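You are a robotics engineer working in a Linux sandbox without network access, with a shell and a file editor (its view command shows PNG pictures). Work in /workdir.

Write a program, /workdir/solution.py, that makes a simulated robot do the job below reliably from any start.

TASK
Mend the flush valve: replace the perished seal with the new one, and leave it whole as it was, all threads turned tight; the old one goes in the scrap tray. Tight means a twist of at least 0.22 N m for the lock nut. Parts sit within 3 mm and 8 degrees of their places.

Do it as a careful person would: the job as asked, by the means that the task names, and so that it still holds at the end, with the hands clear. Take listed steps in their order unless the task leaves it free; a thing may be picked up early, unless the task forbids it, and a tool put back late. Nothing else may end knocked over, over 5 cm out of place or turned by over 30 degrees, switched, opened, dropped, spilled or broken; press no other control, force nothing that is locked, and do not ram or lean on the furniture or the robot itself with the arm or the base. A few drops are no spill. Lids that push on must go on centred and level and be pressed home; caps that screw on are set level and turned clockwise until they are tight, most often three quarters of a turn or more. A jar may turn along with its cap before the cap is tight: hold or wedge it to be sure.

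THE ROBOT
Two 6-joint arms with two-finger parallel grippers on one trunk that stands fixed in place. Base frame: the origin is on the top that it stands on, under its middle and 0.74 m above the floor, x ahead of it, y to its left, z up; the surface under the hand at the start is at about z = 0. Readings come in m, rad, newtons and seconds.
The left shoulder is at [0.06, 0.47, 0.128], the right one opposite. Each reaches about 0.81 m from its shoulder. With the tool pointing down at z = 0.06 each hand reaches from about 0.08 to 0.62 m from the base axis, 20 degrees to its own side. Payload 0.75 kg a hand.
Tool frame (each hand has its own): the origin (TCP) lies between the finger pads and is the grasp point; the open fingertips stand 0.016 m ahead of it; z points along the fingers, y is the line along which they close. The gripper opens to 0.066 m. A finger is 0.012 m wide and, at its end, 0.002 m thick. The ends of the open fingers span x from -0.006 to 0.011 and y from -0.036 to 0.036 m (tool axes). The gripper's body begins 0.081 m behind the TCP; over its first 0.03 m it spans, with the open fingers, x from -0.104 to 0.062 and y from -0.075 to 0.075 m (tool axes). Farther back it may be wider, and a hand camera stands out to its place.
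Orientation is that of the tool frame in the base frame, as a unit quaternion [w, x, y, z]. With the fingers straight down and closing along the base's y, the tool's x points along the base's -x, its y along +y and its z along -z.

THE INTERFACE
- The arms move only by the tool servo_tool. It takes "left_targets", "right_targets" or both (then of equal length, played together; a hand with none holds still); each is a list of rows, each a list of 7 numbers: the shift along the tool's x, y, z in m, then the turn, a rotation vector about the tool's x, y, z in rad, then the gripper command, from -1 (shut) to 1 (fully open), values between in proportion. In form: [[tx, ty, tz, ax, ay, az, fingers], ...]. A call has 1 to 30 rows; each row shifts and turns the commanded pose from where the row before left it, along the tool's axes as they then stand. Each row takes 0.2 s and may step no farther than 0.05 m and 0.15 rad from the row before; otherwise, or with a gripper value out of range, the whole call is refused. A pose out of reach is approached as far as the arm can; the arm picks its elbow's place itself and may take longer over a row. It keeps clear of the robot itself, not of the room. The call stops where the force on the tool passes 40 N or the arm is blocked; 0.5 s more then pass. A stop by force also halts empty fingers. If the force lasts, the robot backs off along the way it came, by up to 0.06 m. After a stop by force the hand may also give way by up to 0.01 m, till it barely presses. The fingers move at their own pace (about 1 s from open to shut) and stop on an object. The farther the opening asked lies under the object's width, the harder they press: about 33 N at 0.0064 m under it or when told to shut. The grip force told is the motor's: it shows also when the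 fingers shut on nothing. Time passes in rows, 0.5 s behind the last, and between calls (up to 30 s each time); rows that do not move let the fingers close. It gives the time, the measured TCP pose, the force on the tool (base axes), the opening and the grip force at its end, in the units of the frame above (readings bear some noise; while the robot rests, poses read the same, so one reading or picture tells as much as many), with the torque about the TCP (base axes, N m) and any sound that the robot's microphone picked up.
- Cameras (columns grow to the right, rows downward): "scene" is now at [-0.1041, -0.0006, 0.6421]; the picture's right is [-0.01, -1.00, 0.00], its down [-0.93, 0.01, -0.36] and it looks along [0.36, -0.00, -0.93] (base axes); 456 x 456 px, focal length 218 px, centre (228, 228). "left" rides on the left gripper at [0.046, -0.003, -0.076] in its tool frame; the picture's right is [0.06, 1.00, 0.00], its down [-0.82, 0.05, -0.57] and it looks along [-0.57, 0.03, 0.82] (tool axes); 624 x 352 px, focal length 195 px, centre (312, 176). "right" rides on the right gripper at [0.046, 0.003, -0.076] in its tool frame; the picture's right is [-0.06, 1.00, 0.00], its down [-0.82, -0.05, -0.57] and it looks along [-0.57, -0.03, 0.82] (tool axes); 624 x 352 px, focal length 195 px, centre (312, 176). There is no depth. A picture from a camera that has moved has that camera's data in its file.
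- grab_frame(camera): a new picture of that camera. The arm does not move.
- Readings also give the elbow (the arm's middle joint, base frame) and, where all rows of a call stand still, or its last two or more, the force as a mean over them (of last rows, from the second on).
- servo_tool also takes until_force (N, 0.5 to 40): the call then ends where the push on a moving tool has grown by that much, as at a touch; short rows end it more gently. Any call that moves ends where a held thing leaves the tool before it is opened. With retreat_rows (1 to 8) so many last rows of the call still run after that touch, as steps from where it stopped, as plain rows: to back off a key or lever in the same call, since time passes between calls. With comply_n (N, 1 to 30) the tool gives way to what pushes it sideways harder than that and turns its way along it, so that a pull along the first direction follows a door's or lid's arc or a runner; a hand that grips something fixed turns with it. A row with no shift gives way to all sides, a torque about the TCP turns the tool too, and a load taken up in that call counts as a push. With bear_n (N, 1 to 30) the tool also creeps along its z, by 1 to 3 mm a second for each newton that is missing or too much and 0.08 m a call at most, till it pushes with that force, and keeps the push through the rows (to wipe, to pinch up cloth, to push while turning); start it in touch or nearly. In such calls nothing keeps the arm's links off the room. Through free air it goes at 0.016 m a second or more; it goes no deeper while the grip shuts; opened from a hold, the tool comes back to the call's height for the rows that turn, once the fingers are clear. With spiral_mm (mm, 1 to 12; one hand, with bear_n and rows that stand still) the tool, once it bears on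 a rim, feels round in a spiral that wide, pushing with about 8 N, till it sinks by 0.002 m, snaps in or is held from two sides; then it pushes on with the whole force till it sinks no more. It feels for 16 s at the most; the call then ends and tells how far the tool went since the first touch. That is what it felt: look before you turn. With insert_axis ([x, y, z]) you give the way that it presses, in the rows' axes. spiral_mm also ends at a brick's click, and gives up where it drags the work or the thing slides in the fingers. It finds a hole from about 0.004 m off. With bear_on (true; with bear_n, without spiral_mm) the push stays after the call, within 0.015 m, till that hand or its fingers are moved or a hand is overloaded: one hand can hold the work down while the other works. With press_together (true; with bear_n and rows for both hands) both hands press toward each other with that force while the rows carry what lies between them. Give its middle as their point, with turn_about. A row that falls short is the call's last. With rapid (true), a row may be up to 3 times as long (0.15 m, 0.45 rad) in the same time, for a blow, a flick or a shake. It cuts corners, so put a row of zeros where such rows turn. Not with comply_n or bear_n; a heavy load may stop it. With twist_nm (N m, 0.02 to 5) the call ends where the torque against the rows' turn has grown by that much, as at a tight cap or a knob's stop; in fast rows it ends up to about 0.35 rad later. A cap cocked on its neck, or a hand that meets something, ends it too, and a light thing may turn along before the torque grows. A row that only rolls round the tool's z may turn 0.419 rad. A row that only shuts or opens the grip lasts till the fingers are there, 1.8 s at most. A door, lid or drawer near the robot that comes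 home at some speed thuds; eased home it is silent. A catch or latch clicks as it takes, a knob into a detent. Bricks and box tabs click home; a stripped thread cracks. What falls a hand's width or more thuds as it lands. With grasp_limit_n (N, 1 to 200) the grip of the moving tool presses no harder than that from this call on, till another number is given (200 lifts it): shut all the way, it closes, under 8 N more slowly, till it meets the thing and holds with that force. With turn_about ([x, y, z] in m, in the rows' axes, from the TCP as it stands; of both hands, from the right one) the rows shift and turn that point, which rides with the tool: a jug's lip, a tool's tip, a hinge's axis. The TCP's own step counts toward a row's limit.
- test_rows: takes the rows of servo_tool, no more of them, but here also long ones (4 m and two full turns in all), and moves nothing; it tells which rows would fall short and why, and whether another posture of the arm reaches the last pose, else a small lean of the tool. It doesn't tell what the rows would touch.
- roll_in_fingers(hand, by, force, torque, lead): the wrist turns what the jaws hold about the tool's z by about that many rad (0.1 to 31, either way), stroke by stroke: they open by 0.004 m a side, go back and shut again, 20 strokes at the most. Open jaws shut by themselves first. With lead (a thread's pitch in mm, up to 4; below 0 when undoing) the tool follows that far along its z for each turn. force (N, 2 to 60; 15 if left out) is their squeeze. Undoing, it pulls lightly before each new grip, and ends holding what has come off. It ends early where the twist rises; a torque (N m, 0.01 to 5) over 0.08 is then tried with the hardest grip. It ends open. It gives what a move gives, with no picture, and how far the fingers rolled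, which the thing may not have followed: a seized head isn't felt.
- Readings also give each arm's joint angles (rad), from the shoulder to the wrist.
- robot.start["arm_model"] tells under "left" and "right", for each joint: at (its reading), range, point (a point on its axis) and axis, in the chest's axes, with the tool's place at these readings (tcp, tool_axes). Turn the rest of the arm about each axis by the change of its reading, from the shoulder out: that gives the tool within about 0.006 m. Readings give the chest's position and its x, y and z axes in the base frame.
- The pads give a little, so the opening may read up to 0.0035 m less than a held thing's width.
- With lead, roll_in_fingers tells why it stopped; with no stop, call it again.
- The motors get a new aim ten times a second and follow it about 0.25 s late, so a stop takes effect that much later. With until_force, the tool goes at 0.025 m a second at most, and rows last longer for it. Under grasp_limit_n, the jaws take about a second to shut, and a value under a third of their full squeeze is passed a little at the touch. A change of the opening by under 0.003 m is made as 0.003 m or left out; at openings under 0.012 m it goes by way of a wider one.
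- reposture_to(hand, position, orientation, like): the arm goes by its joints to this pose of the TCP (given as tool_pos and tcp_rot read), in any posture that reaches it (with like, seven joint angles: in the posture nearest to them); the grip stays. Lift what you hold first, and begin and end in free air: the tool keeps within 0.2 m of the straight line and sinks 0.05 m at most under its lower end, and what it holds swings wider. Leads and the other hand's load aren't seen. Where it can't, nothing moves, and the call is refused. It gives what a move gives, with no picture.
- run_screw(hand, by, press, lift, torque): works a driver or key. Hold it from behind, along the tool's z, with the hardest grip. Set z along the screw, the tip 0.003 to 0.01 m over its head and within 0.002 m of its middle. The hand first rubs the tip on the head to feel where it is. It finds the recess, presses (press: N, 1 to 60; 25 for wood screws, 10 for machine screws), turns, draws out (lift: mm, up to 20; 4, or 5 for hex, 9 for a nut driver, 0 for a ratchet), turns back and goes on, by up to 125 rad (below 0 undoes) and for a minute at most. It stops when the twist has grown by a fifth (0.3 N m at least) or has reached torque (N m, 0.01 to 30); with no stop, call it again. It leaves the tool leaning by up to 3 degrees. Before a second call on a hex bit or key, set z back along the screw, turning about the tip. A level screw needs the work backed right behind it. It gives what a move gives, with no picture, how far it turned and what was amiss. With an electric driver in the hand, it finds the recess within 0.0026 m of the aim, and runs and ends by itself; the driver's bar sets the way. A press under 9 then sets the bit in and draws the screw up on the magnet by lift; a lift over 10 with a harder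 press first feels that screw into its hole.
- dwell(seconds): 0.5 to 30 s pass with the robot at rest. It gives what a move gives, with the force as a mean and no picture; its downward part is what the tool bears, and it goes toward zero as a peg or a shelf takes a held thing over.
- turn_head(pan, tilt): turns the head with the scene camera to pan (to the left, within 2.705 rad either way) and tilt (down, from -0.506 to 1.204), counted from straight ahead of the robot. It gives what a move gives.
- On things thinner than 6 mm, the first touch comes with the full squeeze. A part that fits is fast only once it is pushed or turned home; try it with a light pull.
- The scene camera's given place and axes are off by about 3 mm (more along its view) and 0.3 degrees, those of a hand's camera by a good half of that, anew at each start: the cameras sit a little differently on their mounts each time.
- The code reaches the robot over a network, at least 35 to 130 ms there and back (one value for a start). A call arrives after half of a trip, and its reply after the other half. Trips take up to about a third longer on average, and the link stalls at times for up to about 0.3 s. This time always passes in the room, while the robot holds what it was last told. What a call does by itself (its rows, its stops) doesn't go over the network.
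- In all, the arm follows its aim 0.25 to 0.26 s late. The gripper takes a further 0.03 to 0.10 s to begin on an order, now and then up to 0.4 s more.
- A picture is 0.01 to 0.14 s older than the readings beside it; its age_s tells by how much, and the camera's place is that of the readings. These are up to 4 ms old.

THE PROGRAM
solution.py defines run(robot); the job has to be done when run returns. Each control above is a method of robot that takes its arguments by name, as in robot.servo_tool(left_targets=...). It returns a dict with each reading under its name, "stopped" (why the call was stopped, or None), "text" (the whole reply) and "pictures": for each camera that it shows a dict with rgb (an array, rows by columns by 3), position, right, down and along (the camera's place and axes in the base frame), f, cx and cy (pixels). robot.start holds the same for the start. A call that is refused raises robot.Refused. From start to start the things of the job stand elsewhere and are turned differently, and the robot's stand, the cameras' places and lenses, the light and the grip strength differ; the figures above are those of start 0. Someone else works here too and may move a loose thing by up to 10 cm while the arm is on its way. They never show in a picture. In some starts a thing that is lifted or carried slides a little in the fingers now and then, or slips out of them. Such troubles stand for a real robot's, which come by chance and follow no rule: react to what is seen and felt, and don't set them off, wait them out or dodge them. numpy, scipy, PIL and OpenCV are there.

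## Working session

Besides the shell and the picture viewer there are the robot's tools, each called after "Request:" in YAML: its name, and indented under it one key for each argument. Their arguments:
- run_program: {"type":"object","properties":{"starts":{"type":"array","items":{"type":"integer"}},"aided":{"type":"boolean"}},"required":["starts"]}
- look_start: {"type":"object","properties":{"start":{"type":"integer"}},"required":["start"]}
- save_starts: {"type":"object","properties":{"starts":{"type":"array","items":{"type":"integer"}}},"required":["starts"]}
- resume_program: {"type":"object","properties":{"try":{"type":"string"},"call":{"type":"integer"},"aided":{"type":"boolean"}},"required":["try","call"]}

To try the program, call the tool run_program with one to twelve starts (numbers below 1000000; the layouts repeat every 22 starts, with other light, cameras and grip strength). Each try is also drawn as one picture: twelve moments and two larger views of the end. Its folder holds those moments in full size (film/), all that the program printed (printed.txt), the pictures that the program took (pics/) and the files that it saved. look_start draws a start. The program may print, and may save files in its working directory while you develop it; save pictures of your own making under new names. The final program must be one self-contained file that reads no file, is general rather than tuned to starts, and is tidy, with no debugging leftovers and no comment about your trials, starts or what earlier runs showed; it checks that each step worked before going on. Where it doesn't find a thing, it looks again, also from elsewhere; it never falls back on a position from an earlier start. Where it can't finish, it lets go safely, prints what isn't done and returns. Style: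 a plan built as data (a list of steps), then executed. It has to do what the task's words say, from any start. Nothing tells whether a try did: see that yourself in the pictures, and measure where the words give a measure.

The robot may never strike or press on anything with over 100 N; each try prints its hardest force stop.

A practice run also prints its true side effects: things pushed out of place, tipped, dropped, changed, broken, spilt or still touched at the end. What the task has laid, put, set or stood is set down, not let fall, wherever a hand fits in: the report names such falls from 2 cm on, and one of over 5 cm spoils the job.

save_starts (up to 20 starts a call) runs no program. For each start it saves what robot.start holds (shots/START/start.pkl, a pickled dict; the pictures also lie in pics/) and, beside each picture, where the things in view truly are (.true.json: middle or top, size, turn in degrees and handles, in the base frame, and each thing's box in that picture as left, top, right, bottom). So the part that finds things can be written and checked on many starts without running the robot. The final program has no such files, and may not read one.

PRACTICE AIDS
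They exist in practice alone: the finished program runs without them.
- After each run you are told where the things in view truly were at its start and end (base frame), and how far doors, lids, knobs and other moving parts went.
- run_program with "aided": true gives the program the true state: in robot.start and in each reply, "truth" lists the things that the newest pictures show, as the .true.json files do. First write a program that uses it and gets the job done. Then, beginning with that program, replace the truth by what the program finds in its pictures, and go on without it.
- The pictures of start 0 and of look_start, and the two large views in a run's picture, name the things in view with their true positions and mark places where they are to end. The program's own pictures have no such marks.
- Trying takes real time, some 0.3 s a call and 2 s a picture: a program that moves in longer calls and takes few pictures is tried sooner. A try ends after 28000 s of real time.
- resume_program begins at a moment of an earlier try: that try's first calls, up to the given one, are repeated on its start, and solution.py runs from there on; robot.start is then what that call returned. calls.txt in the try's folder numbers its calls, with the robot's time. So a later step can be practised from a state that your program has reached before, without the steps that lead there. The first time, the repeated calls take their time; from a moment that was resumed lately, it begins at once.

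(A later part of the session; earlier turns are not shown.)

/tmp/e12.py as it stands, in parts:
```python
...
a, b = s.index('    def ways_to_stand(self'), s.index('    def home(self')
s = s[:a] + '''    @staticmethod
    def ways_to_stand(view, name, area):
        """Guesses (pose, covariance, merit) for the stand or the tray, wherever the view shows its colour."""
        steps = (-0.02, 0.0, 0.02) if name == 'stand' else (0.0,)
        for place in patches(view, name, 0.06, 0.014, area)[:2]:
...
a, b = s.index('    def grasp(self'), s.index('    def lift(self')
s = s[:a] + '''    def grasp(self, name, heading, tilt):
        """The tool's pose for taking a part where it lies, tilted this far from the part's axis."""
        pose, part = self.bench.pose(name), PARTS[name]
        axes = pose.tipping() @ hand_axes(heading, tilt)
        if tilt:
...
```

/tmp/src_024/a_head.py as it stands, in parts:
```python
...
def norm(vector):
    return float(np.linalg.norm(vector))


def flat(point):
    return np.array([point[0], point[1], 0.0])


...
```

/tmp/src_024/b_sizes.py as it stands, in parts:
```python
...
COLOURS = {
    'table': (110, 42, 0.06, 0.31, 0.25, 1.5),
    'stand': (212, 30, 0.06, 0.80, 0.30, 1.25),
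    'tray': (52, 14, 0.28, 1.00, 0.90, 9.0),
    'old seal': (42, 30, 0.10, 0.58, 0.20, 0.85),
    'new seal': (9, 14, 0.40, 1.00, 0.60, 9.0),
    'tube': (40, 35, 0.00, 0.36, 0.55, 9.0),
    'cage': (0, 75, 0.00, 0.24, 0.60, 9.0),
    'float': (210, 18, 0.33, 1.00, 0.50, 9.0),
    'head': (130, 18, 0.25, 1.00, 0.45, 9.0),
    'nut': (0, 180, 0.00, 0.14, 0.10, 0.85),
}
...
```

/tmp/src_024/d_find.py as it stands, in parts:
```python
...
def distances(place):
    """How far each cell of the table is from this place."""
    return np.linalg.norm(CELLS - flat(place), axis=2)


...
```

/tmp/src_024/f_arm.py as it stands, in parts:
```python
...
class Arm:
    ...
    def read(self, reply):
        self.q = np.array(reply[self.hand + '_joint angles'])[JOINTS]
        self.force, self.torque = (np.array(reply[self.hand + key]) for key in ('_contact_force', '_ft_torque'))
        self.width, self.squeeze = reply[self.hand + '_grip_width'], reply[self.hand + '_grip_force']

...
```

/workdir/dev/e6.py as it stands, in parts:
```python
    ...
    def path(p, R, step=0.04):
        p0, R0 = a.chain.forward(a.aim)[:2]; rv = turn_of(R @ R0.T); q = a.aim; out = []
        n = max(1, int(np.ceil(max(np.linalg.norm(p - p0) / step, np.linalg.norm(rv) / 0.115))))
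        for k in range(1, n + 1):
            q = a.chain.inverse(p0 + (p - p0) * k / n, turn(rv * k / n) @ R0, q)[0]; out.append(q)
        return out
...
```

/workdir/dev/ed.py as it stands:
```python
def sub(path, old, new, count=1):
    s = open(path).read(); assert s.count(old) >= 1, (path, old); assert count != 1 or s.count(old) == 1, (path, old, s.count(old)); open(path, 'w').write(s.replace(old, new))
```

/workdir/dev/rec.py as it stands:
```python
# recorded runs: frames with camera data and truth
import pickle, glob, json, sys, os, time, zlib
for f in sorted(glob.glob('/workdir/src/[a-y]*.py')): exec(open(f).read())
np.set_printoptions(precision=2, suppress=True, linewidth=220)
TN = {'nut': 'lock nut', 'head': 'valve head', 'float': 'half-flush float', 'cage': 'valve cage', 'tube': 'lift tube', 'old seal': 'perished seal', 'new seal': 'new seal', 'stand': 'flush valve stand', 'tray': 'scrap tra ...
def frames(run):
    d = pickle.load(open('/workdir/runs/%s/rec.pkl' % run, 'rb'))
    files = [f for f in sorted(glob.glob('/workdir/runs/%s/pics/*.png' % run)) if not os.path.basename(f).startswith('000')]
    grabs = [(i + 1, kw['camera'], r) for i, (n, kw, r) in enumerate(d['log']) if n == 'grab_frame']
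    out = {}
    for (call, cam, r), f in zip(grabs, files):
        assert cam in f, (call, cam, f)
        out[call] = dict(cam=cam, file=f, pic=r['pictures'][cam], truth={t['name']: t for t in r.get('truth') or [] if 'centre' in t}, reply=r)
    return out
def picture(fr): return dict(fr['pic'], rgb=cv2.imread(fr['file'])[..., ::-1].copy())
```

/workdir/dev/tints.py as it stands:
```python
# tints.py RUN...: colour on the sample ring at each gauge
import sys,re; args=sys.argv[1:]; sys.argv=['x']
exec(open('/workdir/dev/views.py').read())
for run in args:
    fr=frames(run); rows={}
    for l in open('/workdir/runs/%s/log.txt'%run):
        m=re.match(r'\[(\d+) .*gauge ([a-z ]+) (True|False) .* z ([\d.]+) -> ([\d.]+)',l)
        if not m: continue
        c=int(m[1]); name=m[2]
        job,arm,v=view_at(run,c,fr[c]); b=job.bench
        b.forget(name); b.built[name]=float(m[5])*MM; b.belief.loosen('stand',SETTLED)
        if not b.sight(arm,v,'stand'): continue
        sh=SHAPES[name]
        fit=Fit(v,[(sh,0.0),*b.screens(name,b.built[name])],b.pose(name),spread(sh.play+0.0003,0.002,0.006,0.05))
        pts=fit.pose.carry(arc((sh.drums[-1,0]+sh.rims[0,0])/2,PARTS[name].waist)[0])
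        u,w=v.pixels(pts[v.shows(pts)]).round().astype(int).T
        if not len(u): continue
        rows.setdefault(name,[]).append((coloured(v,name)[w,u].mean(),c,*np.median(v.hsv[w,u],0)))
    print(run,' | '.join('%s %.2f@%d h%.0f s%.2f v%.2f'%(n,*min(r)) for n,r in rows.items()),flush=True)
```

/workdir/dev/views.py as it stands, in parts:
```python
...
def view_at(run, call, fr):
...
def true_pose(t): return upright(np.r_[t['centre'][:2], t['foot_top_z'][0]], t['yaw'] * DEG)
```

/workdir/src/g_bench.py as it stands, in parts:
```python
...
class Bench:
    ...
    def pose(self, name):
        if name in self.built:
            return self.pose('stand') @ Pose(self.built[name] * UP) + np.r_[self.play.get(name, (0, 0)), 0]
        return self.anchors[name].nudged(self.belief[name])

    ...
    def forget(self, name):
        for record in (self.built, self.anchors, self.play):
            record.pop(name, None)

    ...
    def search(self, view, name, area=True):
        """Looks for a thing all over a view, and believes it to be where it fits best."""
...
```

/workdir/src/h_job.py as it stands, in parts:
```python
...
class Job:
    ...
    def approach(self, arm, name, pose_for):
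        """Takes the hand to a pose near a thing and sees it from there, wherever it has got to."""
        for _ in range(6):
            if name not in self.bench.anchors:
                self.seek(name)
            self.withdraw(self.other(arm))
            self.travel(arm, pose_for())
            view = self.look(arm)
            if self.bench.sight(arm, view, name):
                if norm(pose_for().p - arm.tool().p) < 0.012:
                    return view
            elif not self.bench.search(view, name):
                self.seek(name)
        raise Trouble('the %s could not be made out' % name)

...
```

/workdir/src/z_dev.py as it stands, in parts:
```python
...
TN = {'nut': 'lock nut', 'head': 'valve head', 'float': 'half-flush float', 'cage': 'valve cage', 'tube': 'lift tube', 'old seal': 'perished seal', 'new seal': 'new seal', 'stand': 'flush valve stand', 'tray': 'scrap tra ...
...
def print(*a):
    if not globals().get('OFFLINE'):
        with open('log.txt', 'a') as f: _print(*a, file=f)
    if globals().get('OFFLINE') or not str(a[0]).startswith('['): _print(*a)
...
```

View /tmp/s2.png

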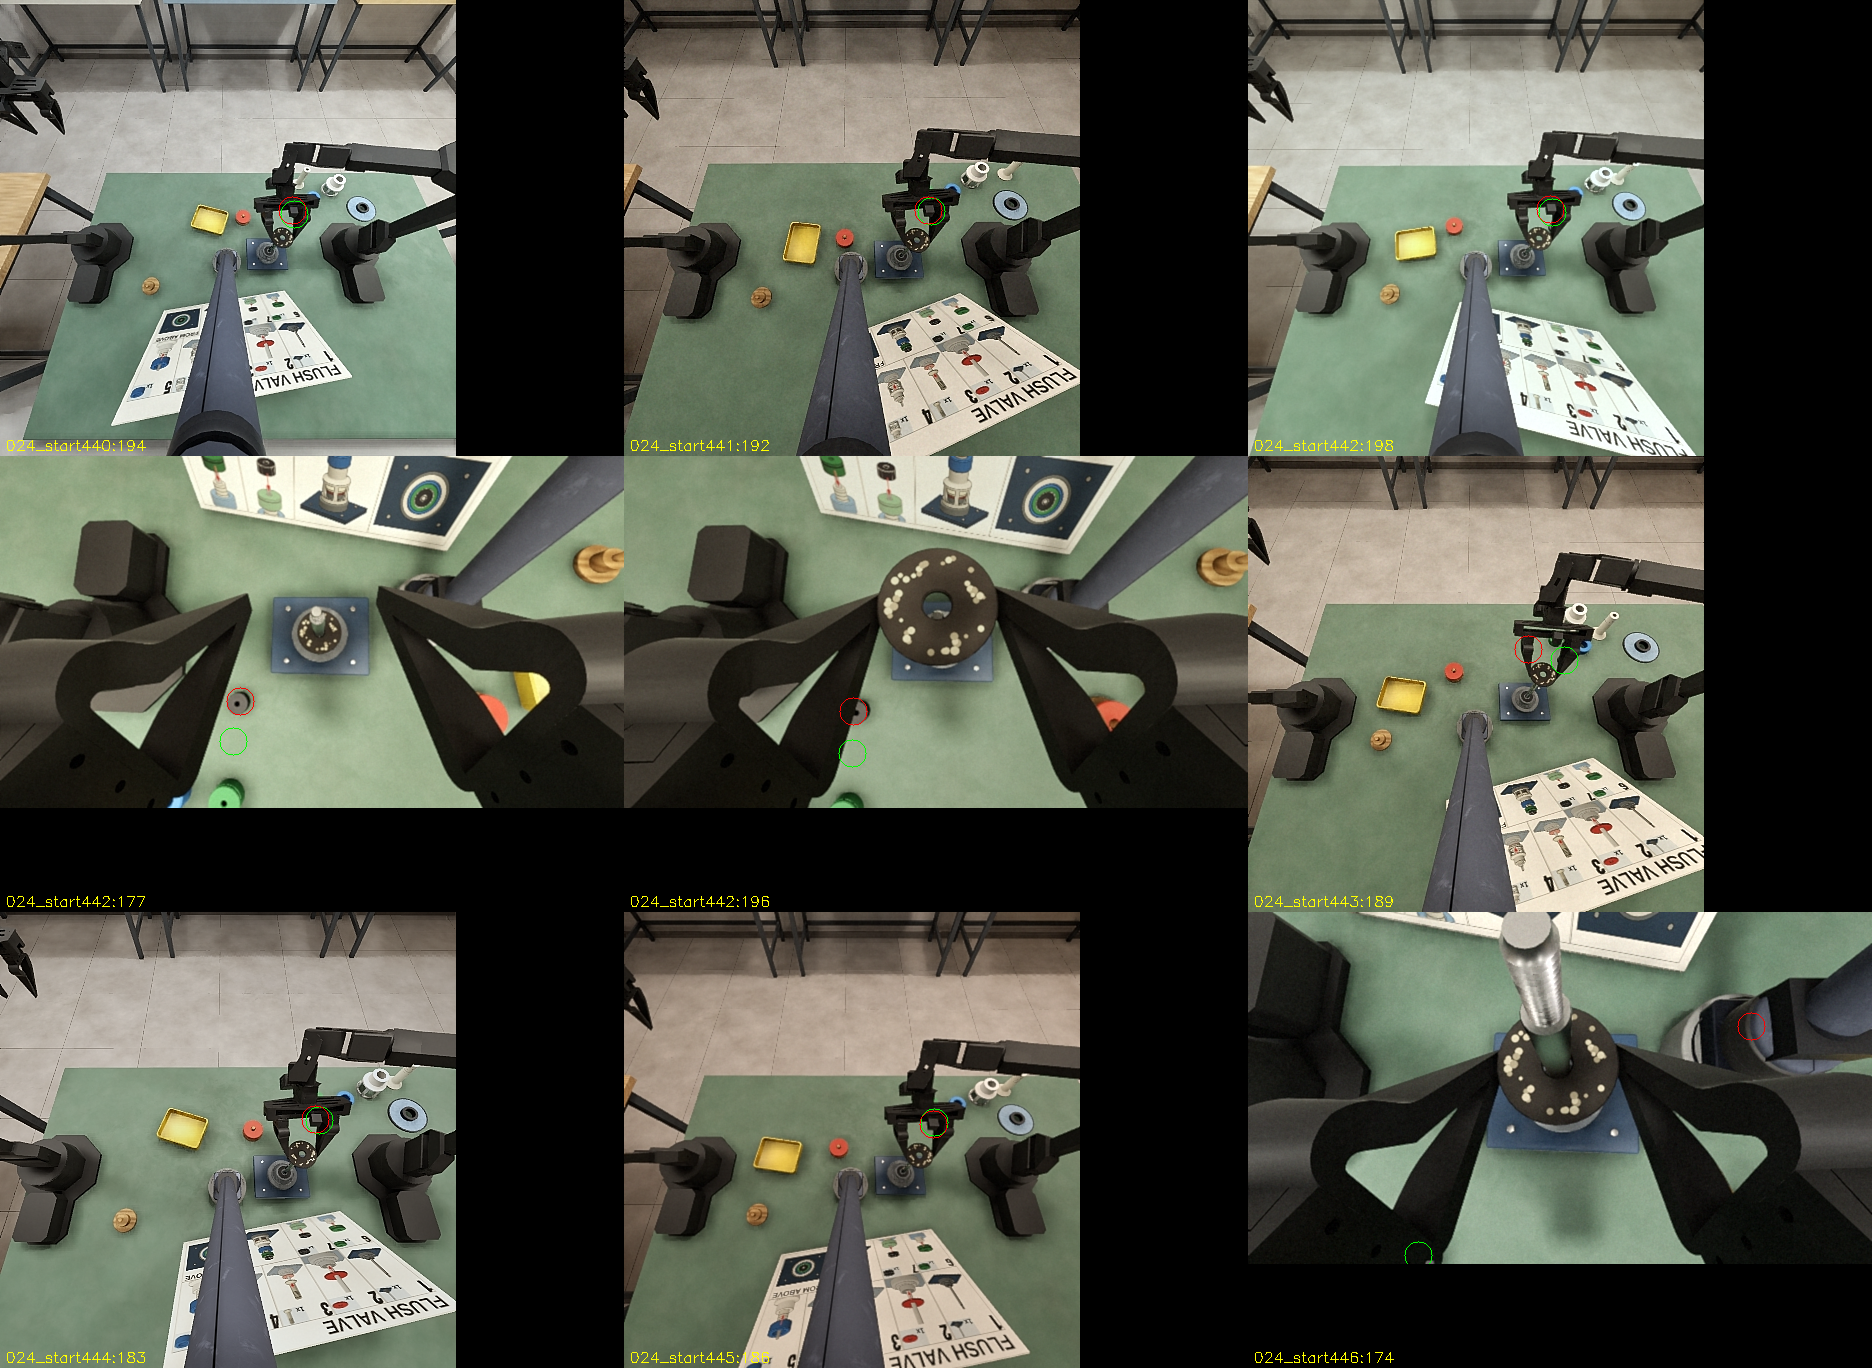

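```bash
cd /workdir && cat dev/ed.py dev/build.py && python3 - <<'E'
exec(open('/workdir/dev/ed.py').read())
sub('src/b_sizes.py',"'nut': (0, 180, 0.00, 0.14, 0.10, 0.85),","'nut': (35, 50, 0.00, 0.25, 0.08, 0.85),")
sub('src/b_sizes.py',"'head': (130, 18, 0.25, 1.00, 0.45, 9.0),","'head': (128, 18, 0.28, 1.00, 0.33, 9.0),")
sub('src/b_sizes.py',"'float': (210, 18, 0.33, 1.00, 0.50, 9.0),","'float': (210, 18, 0.33, 1.00, 0.45, 9.0),")
sub('src/b_sizes.py',"'tube': (40, 35, 0.00, 0.36, 0.55, 9.0),","'tube': (40, 35, 0.00, 0.36, 0.48, 9.0),")
sub('src/h_job.py',"            elif not self.bench.search(view, name):\n","            elif not self.bench.search(view, name, distances(self.bench.pose(name).p) < 0.15):\n")
E
export OMP_NUM_THREADS=1 OPENBLAS_NUM_THREADS=1
python3 dev/tints.py 024_start442 024_start445 024_start449 023_start324 & 
(for k in head float tube; do timeout 170 python3 dev/tsearch3.py '024_start44[0-5]' $k /tmp/s_$k.png | grep -v " ok " ; done); wait
```

```text
def sub(path, old, new, count=1):
    s = open(path).read(); assert s.count(old) >= 1, (path, old); assert count != 1 or s.count(old) == 1, (path, old, s.count(old)); open(path, 'w').write(s.replace(old, new))
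"""build.py [final] [last=N] [resume=RUN:STEP[:RECOVERY SNAPSHOT]] [out=FILE]"""
import sys, glob, pickle, base64
o = dict(a.split('=') if '=' in a else (a, 1) for a in sys.argv[1:])
s = ''.join(open(f).read() for f in sorted(glob.glob('/workdir/src/[a-y]*.py')))
if 'final' in o: s = ''.join(l for l in s.splitlines(True) if 'self.debug' not in l)
else:
    s += open('/workdir/src/z_dev.py').read()
    if 'last' in o: s += '\nLAST = %s\n' % o['last']
    if 'resume' in o:
        run, step, *key = o['resume'].split(':'); n, b = pickle.load(open('/workdir/runs/%s/rec.pkl' % run, 'rb'))['snaps'][int((key or [step])[0])]
        s += '\nRESUME = (%s, %d, %r, %r)\n' % (step, n, base64.b64encode(b), bool(key)); print('resume at call', n)
    if 'extra' in o: s += open(o['extra']).read()
open(o.get('out', '/workdir/solution.py'), 'w').write(s)
024_start442 nut 0.98@409 h41 s0.15 v0.22 | new seal 0.81@257 h9 s0.69 v1.29 | tube 0.85@283 h52 s0.22 v0.73 | cage 0.98@303 h47 s0.17 v0.93 | float 0.67@325 h211 s0.52 v0.67 | head 0.87@345 h120 s0.55 v0.52
024_start445 nut 1.00@15 h25 s0.12 v0.25 | new seal 0.85@243 h7 s0.74 v1.43 | tube 0.80@293 h41 s0.22 v0.79 | cage 0.87@318 h36 s0.17 v0.92 | float 0.67@338 h213 s0.62 v0.67 | head 0.87@362 h123 s0.55 v0.58
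024_start440 194 scene miss []  
024_start441 192 scene miss []  
024_start442 198 scene miss []  
024_start442 152 right miss []  
024_start443 189 scene miss []  
024_start444 183 scene miss []  
024_start445 186 scene miss []  
[(('right', 'miss'), 1), (('right', 'ok'), 3), (('scene', 'miss'), 6)]
024_start449 nut 0.95@68 h35 s0.11 v0.22 | new seal 0.83@247 h7 s0.74 v1.44 | tube 0.85@272 h42 s0.23 v0.63 | cage 0.96@294 h39 s0.18 v0.93 | float 0.67@316 h213 s0.58 v0.66 | head 0.87@339 h124 s0.52 v0.52
024_start440 194 scene miss []  
024_start441 192 scene WRONG [  1.71   0.77   0.63   0.55 125.  ] lean 50 
024_start442 177 right miss []  
024_start442 196 right miss []  
024_start443 189 scene WRONG [  1.51   0.75   0.68   0.39 100.  ] lean 95 
024_start444 183 scene miss []  
[(('right', 'miss'), 2), (('right', 'ok'), 1), (('scene', 'WRONG'), 2), (('scene', 'miss'), 2), (('scene', 'ok'), 2)]
023_start324 nut 0.98@392 h32 s0.10 v0.26 | new seal 0.83@252 h7 s0.70 v1.37 | tube 0.90@281 h47 s0.20 v0.85 | cage 1.00@303 h40 s0.18 v0.89 | float 0.69@327 h212 s0.59 v0.64 | head 0.87@348 h123 s0.54 v0.50
024_start441 192 scene WRONG [  1.8    0.84   0.61   0.66 106.  ] lean 106 
[(('scene', 'WRONG'), 1), (('scene', 'ok'), 5)]
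```

```bash
cd /workdir && export OMP_NUM_THREADS=1 OPENBLAS_NUM_THREADS=1 && cat > dev/tsearch4.py <<'E'
# tsearch4.py RUNGLOB: old against new colours on the scene frames taken with the arms withdrawn (aided runs)
import sys; args=sys.argv[1:]; sys.argv=['x']
exec(open('/workdir/dev/views.py').read())
from collections import Counter
NEW=dict(COLOURS); OLD=dict(NEW,nut=(0,180,0,.14,.1,.85),head=(130,18,.25,1,.45,9),tube=(40,35,0,.36,.55,9),float=(210,18,.33,1,.5,9))
C=Counter()
for d in sorted(glob.glob('/workdir/runs/'+args[0])):
    run=os.path.basename(d)
    try: F=frames(run)
    except Exception: continue
    L=open(d+'/log.txt').read(); n=0
    for c,fr in F.items():
        if fr['cam']!='scene' or '[%d -1s]   search'%c not in L or c<60 or n>=2: continue
        n+=1
        for k in ('nut','head','tube','float'):
            t=fr['truth'].get(TN[k])
            if not t or t['foot_top_z'][0]>0.03: continue
            res=[]
            for i,cs in enumerate((OLD,NEW)):
                COLOURS.update(cs)
                job,arm,v=view_at(run,c,fr); b=job.bench; T=true_pose(t); b.forget(k)
                ok=b.search(v,k); e=norm(flat(b.pose(k).p-T.p)) if ok else None
                res.append('miss' if not ok else 'ok' if e<.03 else 'WRONG'); C[k,i,res[-1]]+=1
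            if res!=['ok','ok']: print(run,c,k,res,T.p*1e3,flush=True)
print(sorted(C.items()))
E
(timeout 560 python3 dev/tsearch4.py '01[56]*' > /tmp/a.txt 2>&1 &
timeout 560 python3 dev/tsearch4.py '0[12][81]*' > /tmp/b.txt 2>&1; wait); cat /tmp/a.txt /tmp/b.txt
```

```text
[]
021_start12 461 head ['miss', 'miss'] [ 424. -233.    0.]
021_start12 463 head ['ok', 'miss'] [ 424. -233.    0.]
021_start20 324 tube ['WRONG', 'WRONG'] [ 176. -298.  -24.]
[(('float', 0, 'ok'), 12), (('float', 1, 'ok'), 12), (('head', 0, 'miss'), 1), (('head', 0, 'ok'), 13), (('head', 1, 'miss'), 2), (('head', 1, 'ok'), 12), (('nut', 0, 'ok'), 14), (('nut', 1, 'ok'), 14), (('tube', 0, 'WRONG'), 1), (('tube', 0, 'ok'), 7), (('tube', 1, 'WRONG'), 1), (('tube', 1, 'ok'), 7)]
```

```bash
cd /workdir && export OMP_NUM_THREADS=1 OPENBLAS_NUM_THREADS=1 && python3 - <<'E'
exec(open('/workdir/dev/ed.py').read())
sub('src/b_sizes.py',"'head': (128, 18, 0.28, 1.00, 0.33, 9.0),","'head': (130, 18, 0.25, 1.00, 0.36, 9.0),")
E
sed -i "s/for k in ('nut','head','tube','float')/for k in args[1:]/" dev/tsearch4.py
(timeout 560 python3 dev/tsearch4.py '0[12][81]*' head > /tmp/b.txt 2>&1 & python3 dev/build.py && timeout 500 python3 dev/mock.py 3 | tail -5; wait); cat /tmp/b.txt; rm -rf /tmp/src_025; cp -r src /tmp/src_025
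```

```text
[421 500s]   gauge nut True ov0.87 sh0.71 su0 n87 z 173.0 -> 173.0 T(85 -150 173 y82 t0)
[422 504s]   move [ 299.9 -423.1  320. ] miss [ 0.4 -0.4  0.2] F [ 0.  0. -3.] 
The valve has its new seal and its nut is tight; the old seal is in the scrap tray.
[422 504s] END real 49
RESULT 3 hard 8 t 504 mast 38@3 table 20@8 things 12@6 cage yaw 1 old seal [-1.   0.5  3. ]
021_start12 461 head ['miss', 'miss'] [ 424. -233.    0.]
[(('head', 0, 'miss'), 1), (('head', 0, 'ok'), 13), (('head', 1, 'miss'), 1), (('head', 1, 'ok'), 13)]
```

Request:
run_program:
  starts: [540,541,542,543,544,545,546,547,548,549,550,551]

```text
start 540: the program ran to its end; ended at 664 s after 508 calls; force stops 0; side effects: none; picture: runs/025_start540/film.png
truly, at the start (base frame, m): new seal middle [0.205, 0.111, 0.026], turned 126.0 degrees; valve cage middle [0.135, -0.1, 0.074], turned 90.0 degrees; half-flush float middle [0.135, -0.1, 0.126], turned 90.0 degrees; valve head middle [0.135, -0.1, 0.163], turned 90.0 degrees; lock nut middle [0.135, -0.1, 0.18], turned 90.0 degrees; scrap tray top [0.188, 0.266, 0.003], turned 100.0 degrees; seal peg middle [0.205, 0.111, 0.018], turned 126.0 degrees; flush valve stand middle [0.135, -0.1, 0.094], turned 90.0 degrees; scrap tray middle [0.188, 0.266, 0.014], turned 100.0 degrees; spare peg middle [0.02, 0.32, 0.018], turned 90.0 degrees
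truly, at the end (base frame, m): new seal middle [0.134, -0.1, 0.058], turned 144.0 degrees; valve cage middle [0.134, -0.101, 0.074], turned 32.0 degrees; half-flush float middle [0.133, -0.102, 0.126], turned 91.0 degrees; valve head middle [0.134, -0.101, 0.163], turned 93.0 degrees; lock nut middle [0.134, -0.101, 0.18], turned -77.0 degrees; perished seal middle [0.187, 0.265, 0.005], turned 147.0 degrees; scrap tray top [0.188, 0.265, 0.003], turned 100.0 degrees; filter mat middle [0.33, -0.52, 0.008], turned 93.0 degrees; scrap tray middle [0.188, 0.265, 0.014], turned 100.0 degrees; spare peg middle [0.02, 0.32, 0.018], turned 90.0 degrees; seal peg middle [0.205, 0.111, 0.018], turned 126.0 degrees
While trying to unscrew the nut and take it off: the nut slipped out of the fingers.
The valve has its new seal and its nut is tight; the old seal is in the scrap tray.

start 541: the program ran to its end; ended at 627 s after 464 calls; force stops 0; side effects: none; picture: runs/025_start541/film.png
truly, at the start (base frame, m): new seal middle [0.174, -0.017, 0.026], turned 86.0 degrees; valve cage middle [0.135, -0.15, 0.074], turned 90.0 degrees; half-flush float middle [0.135, -0.15, 0.126], turned 90.0 degrees; valve head middle [0.135, -0.15, 0.163], turned 90.0 degrees; lock nut middle [0.135, -0.15, 0.18], turned 90.0 degrees; scrap tray top [0.122, 0.173, 0.003], turned 85.0 degrees; filter mat middle [0.33, -0.57, 0.008], turned 93.0 degrees; flush valve stand middle [0.135, -0.15, 0.094], turned 90.0 degrees
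truly, at the end (base frame, m): new seal middle [0.136, -0.149, 0.058], turned 41.0 degrees; valve cage middle [0.136, -0.149, 0.074], turned 87.0 degrees; half-flush float middle [0.135, -0.149, 0.126], turned 87.0 degrees; valve head middle [0.135, -0.149, 0.163], turned 87.0 degrees; lock nut middle [0.135, -0.15, 0.18], turned -73.0 degrees; perished seal middle [0.124, 0.177, 0.005], turned 131.0 degrees; scrap tray top [0.122, 0.176, 0.003], turned 85.0 degrees; filter mat middle [0.33, -0.57, 0.008], turned 93.0 degrees; flush valve stand middle [0.135, -0.15, 0.094], turned 90.0 degrees; scrap tray middle [0.122, 0.176, 0.014], turned 85.0 degrees
The valve has its new seal and its nut is tight; the old seal is in the scrap tray.

start 542: the program ran to its end; ended at 601 s after 443 calls; force stops 0; side effects: none; picture: runs/025_start542/film.png
truly, at the start (base frame, m): new seal middle [0.14, 0.015, 0.026], turned 98.0 degrees; valve cage middle [0.035, -0.15, 0.074], turned 90.0 degrees; half-flush float middle [0.035, -0.15, 0.126], turned 90.0 degrees; valve head middle [0.035, -0.15, 0.163], turned 90.0 degrees; lock nut middle [0.035, -0.15, 0.18], turned 90.0 degrees; scrap tray top [0.144, 0.216, 0.003], turned 93.0 degrees; scrap tray middle [0.144, 0.216, 0.014], turned 93.0 degrees; flush valve stand middle [0.035, -0.15, 0.094], turned 90.0 degrees
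truly, at the end (base frame, m): valve cage middle [0.035, -0.15, 0.074], turned 89.0 degrees; half-flush float middle [0.036, -0.148, 0.126], turned 89.0 degrees; valve head middle [0.035, -0.15, 0.163], turned 89.0 degrees; lock nut middle [0.035, -0.15, 0.18], turned -76.0 degrees; perished seal middle [0.145, 0.21, 0.005], turned 135.0 degrees; scrap tray top [0.145, 0.21, 0.003], turned 93.0 degrees; filter mat middle [0.23, -0.57, 0.008], turned 93.0 degrees; scrap tray middle [0.145, 0.21, 0.014], turned 93.0 degrees
The valve has its new seal and its nut is tight; the old seal is in the scrap tray.

start 543: the program ran to its end; ended at 615 s after 465 calls; force stops 0; side effects: none; picture: runs/025_start543/film.png
truly, at the start (base frame, m): new seal middle [0.177, -0.074, 0.026], turned 78.0 degrees; valve cage middle [0.035, -0.15, 0.074], turned 90.0 degrees; half-flush float middle [0.035, -0.15, 0.126], turned 90.0 degrees; valve head middle [0.035, -0.15, 0.163], turned 90.0 degrees; lock nut middle [0.035, -0.15, 0.18], turned 90.0 degrees; scrap tray top [0.156, 0.214, 0.003], turned 88.0 degrees; filter mat middle [0.23, -0.57, 0.008], turned 93.0 degrees
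truly, at the end (base frame, m): valve cage middle [0.035, -0.15, 0.074], turned 92.0 degrees; half-flush float middle [0.036, -0.149, 0.126], turned 92.0 degrees; valve head middle [0.035, -0.149, 0.163], turned 94.0 degrees; lock nut middle [0.035, -0.15, 0.18], turned -66.0 degrees; perished seal middle [0.154, 0.21, 0.005], turned 124.0 degrees; scrap tray top [0.155, 0.21, 0.003], turned 88.0 degrees; filter mat middle [0.23, -0.57, 0.008], turned 93.0 degrees; scrap tray middle [0.155, 0.21, 0.014], turned 88.0 degrees
The valve has its new seal and its nut is tight; the old seal is in the scrap tray.

start 544: the program ran to its end; ended at 626 s after 448 calls; force stops 0; side effects: none; picture: runs/025_start544/film.png
truly, at the start (base frame, m): new seal middle [0.171, -0.062, 0.026], turned 89.0 degrees; valve cage middle [0.035, -0.15, 0.074], turned 90.0 degrees; half-flush float middle [0.035, -0.15, 0.126], turned 90.0 degrees; valve head middle [0.035, -0.15, 0.163], turned 90.0 degrees; lock nut middle [0.035, -0.15, 0.18], turned 90.0 degrees; scrap tray top [0.095, 0.199, 0.003], turned 94.0 degrees; filter mat middle [0.23, -0.57, 0.008], turned 93.0 degrees; flush valve stand middle [0.035, -0.15, 0.094], turned 90.0 degrees
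truly, at the end (base frame, m): valve cage middle [0.036, -0.151, 0.074], turned 84.0 degrees; half-flush float middle [0.036, -0.15, 0.126], turned 88.0 degrees; valve head middle [0.035, -0.149, 0.163], turned 88.0 degrees; lock nut middle [0.035, -0.15, 0.18], turned -109.0 degrees; perished seal middle [0.094, 0.203, 0.005], turned 123.0 degrees; scrap tray top [0.094, 0.204, 0.003], turned 94.0 degrees; filter mat middle [0.23, -0.57, 0.008], turned 93.0 degrees; scrap tray middle [0.094, 0.204, 0.014], turned 94.0 degrees
The valve has its new seal and its nut is tight; the old seal is in the scrap tray.

start 545: the program ran to its end; ended at 619 s after 481 calls; force stops 0; side effects: none; picture: runs/025_start545/film.png
truly, at the start (base frame, m): new seal middle [0.156, 0.051, 0.026], turned 112.0 degrees; valve cage middle [0.135, -0.15, 0.074], turned 90.0 degrees; half-flush float middle [0.135, -0.15, 0.126], turned 90.0 degrees; valve head middle [0.135, -0.15, 0.163], turned 90.0 degrees; lock nut middle [0.135, -0.15, 0.18], turned 90.0 degrees; scrap tray top [0.187, 0.199, 0.003], turned 80.0 degrees; flush valve stand middle [0.135, -0.15, 0.094], turned 90.0 degrees; filter mat middle [0.33, -0.57, 0.008], turned 93.0 degrees; scrap tray middle [0.187, 0.199, 0.014], turned 80.0 degrees
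truly, at the end (base frame, m): new seal middle [0.135, -0.149, 0.058], turned 124.0 degrees; valve cage middle [0.135, -0.15, 0.074], turned 87.0 degrees; half-flush float middle [0.136, -0.15, 0.126], turned 87.0 degrees; valve head middle [0.135, -0.151, 0.163], turned 87.0 degrees; lock nut middle [0.135, -0.15, 0.18], turned -102.0 degrees; perished seal middle [0.187, 0.202, 0.005], turned 132.0 degrees; scrap tray top [0.188, 0.201, 0.003], turned 80.0 degrees; filter mat middle [0.33, -0.57, 0.008], turned 93.0 degrees; scrap tray middle [0.188, 0.201, 0.014], turned 80.0 degrees; flush valve stand middle [0.135, -0.15, 0.094], turned 90.0 degrees; spare peg middle [0.02, 0.27, 0.018], turned 90.0 degrees
The valve has its new seal and its nut is tight; the old seal is in the scrap tray.

start 546: the program ran to its end; ended at 409 s after 300 calls; force stops 0; side effects: none; picture: runs/025_start546/film.png
truly, at the start (base frame, m): new seal middle [0.189, -0.081, 0.026], turned 91.0 degrees; valve cage middle [0.035, -0.15, 0.074], turned 90.0 degrees; half-flush float middle [0.035, -0.15, 0.126], turned 90.0 degrees; valve head middle [0.035, -0.15, 0.163], turned 90.0 degrees; lock nut middle [0.035, -0.15, 0.18], turned 90.0 degrees; scrap tray top [0.091, 0.19, 0.003], turned 78.0 degrees; filter mat middle [0.23, -0.57, 0.008], turned 93.0 degrees; seal peg middle [0.189, -0.081, 0.018], turned 91.0 degrees
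truly, at the end (base frame, m): new seal middle [0.036, -0.149, 0.058], turned 113.0 degrees; lift tube middle [0.036, -0.15, 0.111], turned 91.0 degrees; valve cage middle [0.204, -0.402, 0.04], turned 126.0 degrees; half-flush float middle [0.276, -0.373, 0.012], turned 111.0 degrees; valve head middle [0.284, -0.285, 0.01], turned 111.0 degrees; lock nut middle [0.208, -0.284, 0.007], turned 68.0 degrees; perished seal middle [0.091, 0.192, 0.005], turned 111.0 degrees; scrap tray top [0.091, 0.193, 0.003], turned 79.0 degrees; filter mat middle [0.23, -0.57, 0.008], turned 93.0 degrees; scrap tray middle [0.091, 0.193, 0.014], turned 79.0 degrees
While trying to put on the cage: the cage slipped out of the fingers.
While trying to put on the cage: the right hand cannot get at the cage.
While trying to put on the cage: the right hand cannot get at the cage.
While trying to put on the cage: the right hand cannot get at the cage.
While trying to put on the cage: the right hand cannot get at the cage.
While trying to put on the cage: the right hand cannot get at the cage.
Not done: put on the cage; put on the float; put on the head; screw the nut on tight.

start 547: the program ran to its end; ended at 630 s after 473 calls; force stops 0; side effects: none; picture: runs/025_start547/film.png
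truly, at the start (base frame, m): new seal middle [0.111, -0.011, 0.026], turned 128.0 degrees; valve cage middle [0.135, -0.15, 0.074], turned 90.0 degrees; half-flush float middle [0.135, -0.15, 0.126], turned 90.0 degrees; valve head middle [0.135, -0.15, 0.163], turned 90.0 degrees; lock nut middle [0.135, -0.15, 0.18], turned 90.0 degrees; scrap tray top [0.251, 0.178, 0.003], turned 93.0 degrees; flush valve stand middle [0.135, -0.15, 0.094], turned 90.0 degrees; filter mat middle [0.33, -0.57, 0.008], turned 93.0 degrees; scrap tray middle [0.251, 0.178, 0.014], turned 93.0 degrees
truly, at the end (base frame, m): valve cage middle [0.136, -0.151, 0.074], turned 91.0 degrees; half-flush float middle [0.135, -0.15, 0.126], turned 93.0 degrees; valve head middle [0.135, -0.15, 0.163], turned 91.0 degrees; lock nut middle [0.136, -0.151, 0.18], turned -72.0 degrees; perished seal middle [0.251, 0.179, 0.005], turned 140.0 degrees; scrap tray top [0.251, 0.178, 0.003], turned 93.0 degrees; filter mat middle [0.33, -0.57, 0.008], turned 93.0 degrees; scrap tray middle [0.251, 0.178, 0.014], turned 93.0 degrees; flush valve stand middle [0.136, -0.151, 0.094], turned 89.0 degrees; spare peg middle [0.02, 0.27, 0.018], turned 90.0 degrees
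The valve has its new seal and its nut is tight; the old seal is in the scrap tray.

start 548: the program ran to its end; ended at 622 s after 462 calls; force stops 0; side effects: none; picture: runs/025_start548/film.png
truly, at the start (base frame, m): new seal middle [0.11, 0.129, 0.026], turned 122.0 degrees; valve cage middle [0.135, -0.1, 0.074], turned 90.0 degrees; half-flush float middle [0.135, -0.1, 0.126], turned 90.0 degrees; valve head middle [0.135, -0.1, 0.163], turned 90.0 degrees; lock nut middle [0.135, -0.1, 0.18], turned 90.0 degrees; scrap tray top [0.207, 0.271, 0.003], turned 92.0 degrees; seal peg middle [0.11, 0.129, 0.018], turned 122.0 degrees; flush valve stand middle [0.135, -0.1, 0.094], turned 90.0 degrees; scrap tray middle [0.207, 0.271, 0.014], turned 92.0 degrees; spare peg middle [0.02, 0.32, 0.018], turned 90.0 degrees
truly, at the end (base frame, m): valve cage middle [0.135, -0.099, 0.074], turned -32.0 degrees; half-flush float middle [0.136, -0.1, 0.126], turned 88.0 degrees; valve head middle [0.135, -0.1, 0.163], turned 88.0 degrees; lock nut middle [0.135, -0.1, 0.18], turned -51.0 degrees; perished seal middle [0.206, 0.272, 0.005], turned 140.0 degrees; scrap tray top [0.207, 0.271, 0.003], turned 92.0 degrees; filter mat middle [0.33, -0.52, 0.008], turned 93.0 degrees; scrap tray middle [0.207, 0.271, 0.014], turned 92.0 degrees; spare peg middle [0.02, 0.32, 0.018], turned 90.0 degrees
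The valve has its new seal and its nut is tight; the old seal is in the scrap tray.

start 549: the program ran to its end; ended at 610 s after 457 calls; force stops 0; side effects: none; picture: runs/025_start549/film.png
truly, at the start (base frame, m): new seal middle [0.239, -0.019, 0.026], turned 108.0 degrees; valve cage middle [0.135, -0.15, 0.074], turned 90.0 degrees; half-flush float middle [0.135, -0.15, 0.126], turned 90.0 degrees; valve head middle [0.135, -0.15, 0.163], turned 90.0 degrees; lock nut middle [0.135, -0.15, 0.18], turned 90.0 degrees; scrap tray top [0.213, 0.214, 0.003], turned 80.0 degrees; flush valve stand middle [0.135, -0.15, 0.094], turned 90.0 degrees; seal peg middle [0.239, -0.019, 0.018], turned 108.0 degrees; filter mat middle [0.33, -0.57, 0.008], turned 93.0 degrees; scrap tray middle [0.213, 0.214, 0.014], turned 80.0 degrees
truly, at the end (base frame, m): valve cage middle [0.136, -0.15, 0.074], turned 90.0 degrees; half-flush float middle [0.136, -0.15, 0.126], turned 90.0 degrees; valve head middle [0.135, -0.15, 0.163], turned 93.0 degrees; lock nut middle [0.135, -0.15, 0.18], turned -48.0 degrees; perished seal middle [0.212, 0.213, 0.005], turned 95.0 degrees; scrap tray top [0.213, 0.214, 0.003], turned 80.0 degrees; filter mat middle [0.33, -0.57, 0.008], turned 93.0 degrees; scrap tray middle [0.213, 0.214, 0.014], turned 80.0 degrees; flush valve stand middle [0.135, -0.15, 0.094], turned 90.0 degrees; spare peg middle [0.02, 0.27, 0.018], turned 90.0 degrees
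The valve has its new seal and its nut is tight; the old seal is in the scrap tray.

start 550: the program ran to its end; ended at 625 s after 443 calls; force stops 0; side effects: none; picture: runs/025_start550/film.png
truly, at the start (base frame, m): new seal middle [0.182, -0.066, 0.026], turned 61.0 degrees; valve cage middle [0.035, -0.15, 0.074], turned 90.0 degrees; half-flush float middle [0.035, -0.15, 0.126], turned 90.0 degrees; valve head middle [0.035, -0.15, 0.163], turned 90.0 degrees; lock nut middle [0.035, -0.15, 0.18], turned 90.0 degrees; scrap tray top [0.173, 0.067, 0.003], turned 74.0 degrees; filter mat middle [0.23, -0.57, 0.008], turned 93.0 degrees; seal peg middle [0.182, -0.066, 0.018], turned 61.0 degrees
truly, at the end (base frame, m): new seal middle [0.034, -0.15, 0.058], turned 111.0 degrees; valve cage middle [0.035, -0.149, 0.074], turned 88.0 degrees; half-flush float middle [0.036, -0.149, 0.126], turned 89.0 degrees; valve head middle [0.035, -0.149, 0.163], turned 89.0 degrees; lock nut middle [0.034, -0.15, 0.18], turned -76.0 degrees; perished seal middle [0.171, 0.067, 0.005], turned 105.0 degrees; scrap tray top [0.172, 0.066, 0.003], turned 74.0 degrees; filter mat middle [0.23, -0.57, 0.008], turned 93.0 degrees
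The valve has its new seal and its nut is tight; the old seal is in the scrap tray.

start 551: the program ran to its end; ended at 635 s after 439 calls; force stops 0; side effects: none; picture: runs/025_start551/film.png
truly, at the start (base frame, m): new seal middle [0.102, 0.02, 0.026], turned 104.0 degrees; valve cage middle [0.035, -0.15, 0.074], turned 90.0 degrees; half-flush float middle [0.035, -0.15, 0.126], turned 90.0 degrees; valve head middle [0.035, -0.15, 0.163], turned 90.0 degrees; lock nut middle [0.035, -0.15, 0.18], turned 90.0 degrees; scrap tray top [0.088, 0.157, 0.003], turned -7.0 degrees; filter mat middle [0.23, -0.57, 0.008], turned 93.0 degrees
truly, at the end (base frame, m): new seal middle [0.035, -0.149, 0.058], turned 128.0 degrees; valve cage middle [0.035, -0.149, 0.074], turned 92.0 degrees; half-flush float middle [0.036, -0.149, 0.126], turned 92.0 degrees; valve head middle [0.035, -0.151, 0.163], turned 92.0 degrees; lock nut middle [0.035, -0.15, 0.18], turned -65.0 degrees; perished seal middle [0.086, 0.159, 0.005], turned 24.0 degrees; scrap tray top [0.084, 0.157, 0.003], turned -7.0 degrees; filter mat middle [0.23, -0.57, 0.008], turned 93.0 degrees
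The valve has its new seal and its nut is tight; the old seal is in the scrap tray.
```

```bash
cd /workdir && awk '/STEP 11 /,0' runs/025_start546/log.txt | cut -c1-200; python3 dev/summ.py 025
```

```text
[270 -1s] STEP 11 put on the cage real 1277 offsets [ 11.9   2.5   3.1   4.5 -12.1 -29.5]
[271 367s]   move [ 316.2 -462.5  128.1] miss [1.4 0.6 1.5] F [-4.8  0.4 -1.7] 
[272 -1s]   sight cage True ov0.88 sh0.70 su1 n186 moved [-0.3  0.5 -0.2] [ 316.1 -462.3    0.1] y-18 t0.0 
[273 368s]   move [ 316.1 -462.3  108.1] miss [2.9 1.7 2.5] F [ 0.4 -0.7  3.5] 
[274 -1s]   sight cage True ov0.85 sh0.70 su15 n183 moved [ 0.9 -0.4  0.6] [ 316.4 -462.4    0.1] y-18 t0.0 
[275 370s]   move [ 316.4 -462.4   83.1] miss [1.1 0.8 1. ] F [0.9 1.3 2.9] 
[276 -1s]   sight cage True ov0.92 sh0.69 su1 n179 moved [-0.3  0.2 -0.2] [ 316.3 -462.3    0.1] y-18 t0.0 
[278 371s]   settle 2 calls [1.4 0.6 1.2] -> [0.3 0.6 0.7] lean [ 0.8  3.2 -2.7]
[279 373s]   take cage tilt 0 w 0.0457 gf 32.7 F [ 0.1 -0.7 -0.1] T [1. 4. 1.]
[280 375s] STOPPED stopped in row 4 (right hand): the held thing left the tool; the commanded pose is now the measured one
While trying to put on the cage: the cage slipped out of the fingers.
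[280 375s] RECOVER cage snapshot 100
[282 377s]   move [ 316.9 -461.   130. ] miss [-1.6 -0.  -2.5] F [-0.4  2.  -4.6] 
[284 383s]   move [  35.3 -148.7  233.1] miss [ 1.8 -1.  -5. ] F [ 1.6 -6.1 -3.5] 
[285 -1s]   sight stand True ov0.93 sh0.48 su3 n569 moved [-0.  -0.3 -0.8] [  34.9 -149.1   -0. ] y1 t0.1 
[285 -1s]   search_rod cage None 
[286 388s]   move [ 316.5 -461.   240. ] miss [0.7 0.8 3.9] F [-4.3 -0.2 -3.6] 
[287 -1s]   search cage False  
[289 -1s]   search cage True [ 201.3 -400.7   79.2] y-0 t179.8 m2.24 ov0.99 sh0.92 li0.80 n132 
[290 398s]   move [ 201.3 -400.6  150. ] miss [ 1.6 -0.1  0.5] F [5.4 0.4 2.2] 
[291 -1s]   search cage True [ 207.9 -398.3   81. ] y-0 t179.6 m2.19 ov1.00 sh0.82 li0.85 n86 
While trying to put on the cage: the right hand cannot get at the cage.
[291 -1s] RECOVER cage snapshot 101
While trying to put on the cage: the right hand cannot get at the cage.
[293 401s] RECOVER cage snapshot 102
While trying to put on the cage: the right hand cannot get at the cage.
[295 403s] RECOVER cage snapshot 103
While trying to put on the cage: the right hand cannot get at the cage.
[297 404s] RECOVER cage snapshot 104
While trying to put on the cage: the right hand cannot get at the cage.
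[300 409s]   move [ 299.9 -423.1  320. ] miss [-0.6  2.8 -1.1] F [-4.9  0.3 -4.8] 
Not done: put on the cage; put on the float; put on the head; screw the nut on tight.
[300 409s] END real 1386
start540 takes [11, 9] pecks {14: 2} Fz {} twist [48.0, 54.0] 4 ['11:sight cage 0.07'] ['3:STOP  the held thing left the tool; the comma', '3:the nut slipped out of the fingers.']
start541 takes [9, 9] pecks {14: 1} Fz {14: 16.9} twist [50.0, 61.0] 3 [] []
start542 takes [8, 9] pecks {11: 1, 12: 1} Fz {11: 19.0, 12: 16.7} twist [56.0, 57.0] 3 ['8:sight old seal 0.02'] []
start543 takes [9, 9] pecks {10: 2} Fz {} twist [66.0, 72.0] 3 ['8:load old seal 0.71'] []
start544 takes [9, 9] pecks {} Fz {8: 16.1} twist [48.0, 53.0] 3 ['11:sight cage 0.09'] []
start545 takes [11, 9] pecks {9: 1} Fz {} twist [50.0, 53.0] 4 ['14:sight nut 0.00'] []
start546 takes [8] pecks {10: 1} Fz {} twist None 0 [] ['11:STOP  the held thing left the tool; the comma', '11:the cage slipped out of the fingers.', '11:the right hand cannot get at the cage.', '11:the right hand cannot get at the cage.', '11:the right hand cannot get at the cage.', '11:the right hand cannot get at the cage.', '11:the right hand cannot get at the cage.']
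start547 takes [10, 9] pecks {14: 1} Fz {} twist [52.0, 67.0] 3 ['8:load old seal 0.70', '13:sight head 0.00'] []
start548 takes [9, 9] pecks {13: 1} Fz {13: 18.2} twist [51.0, 61.0] 3 ['8:load old seal 0.70'] []
start549 takes [9, 9] pecks {14: 1} Fz {14: 17.6} twist [55.0, 60.0] 4 [] []
start550 takes [8, 9] pecks {} Fz {} twist [54.0, 56.0] 3 [] []
start551 takes [8, 9] pecks {} Fz {} twist [64.0, 71.0] 3 [] []
```

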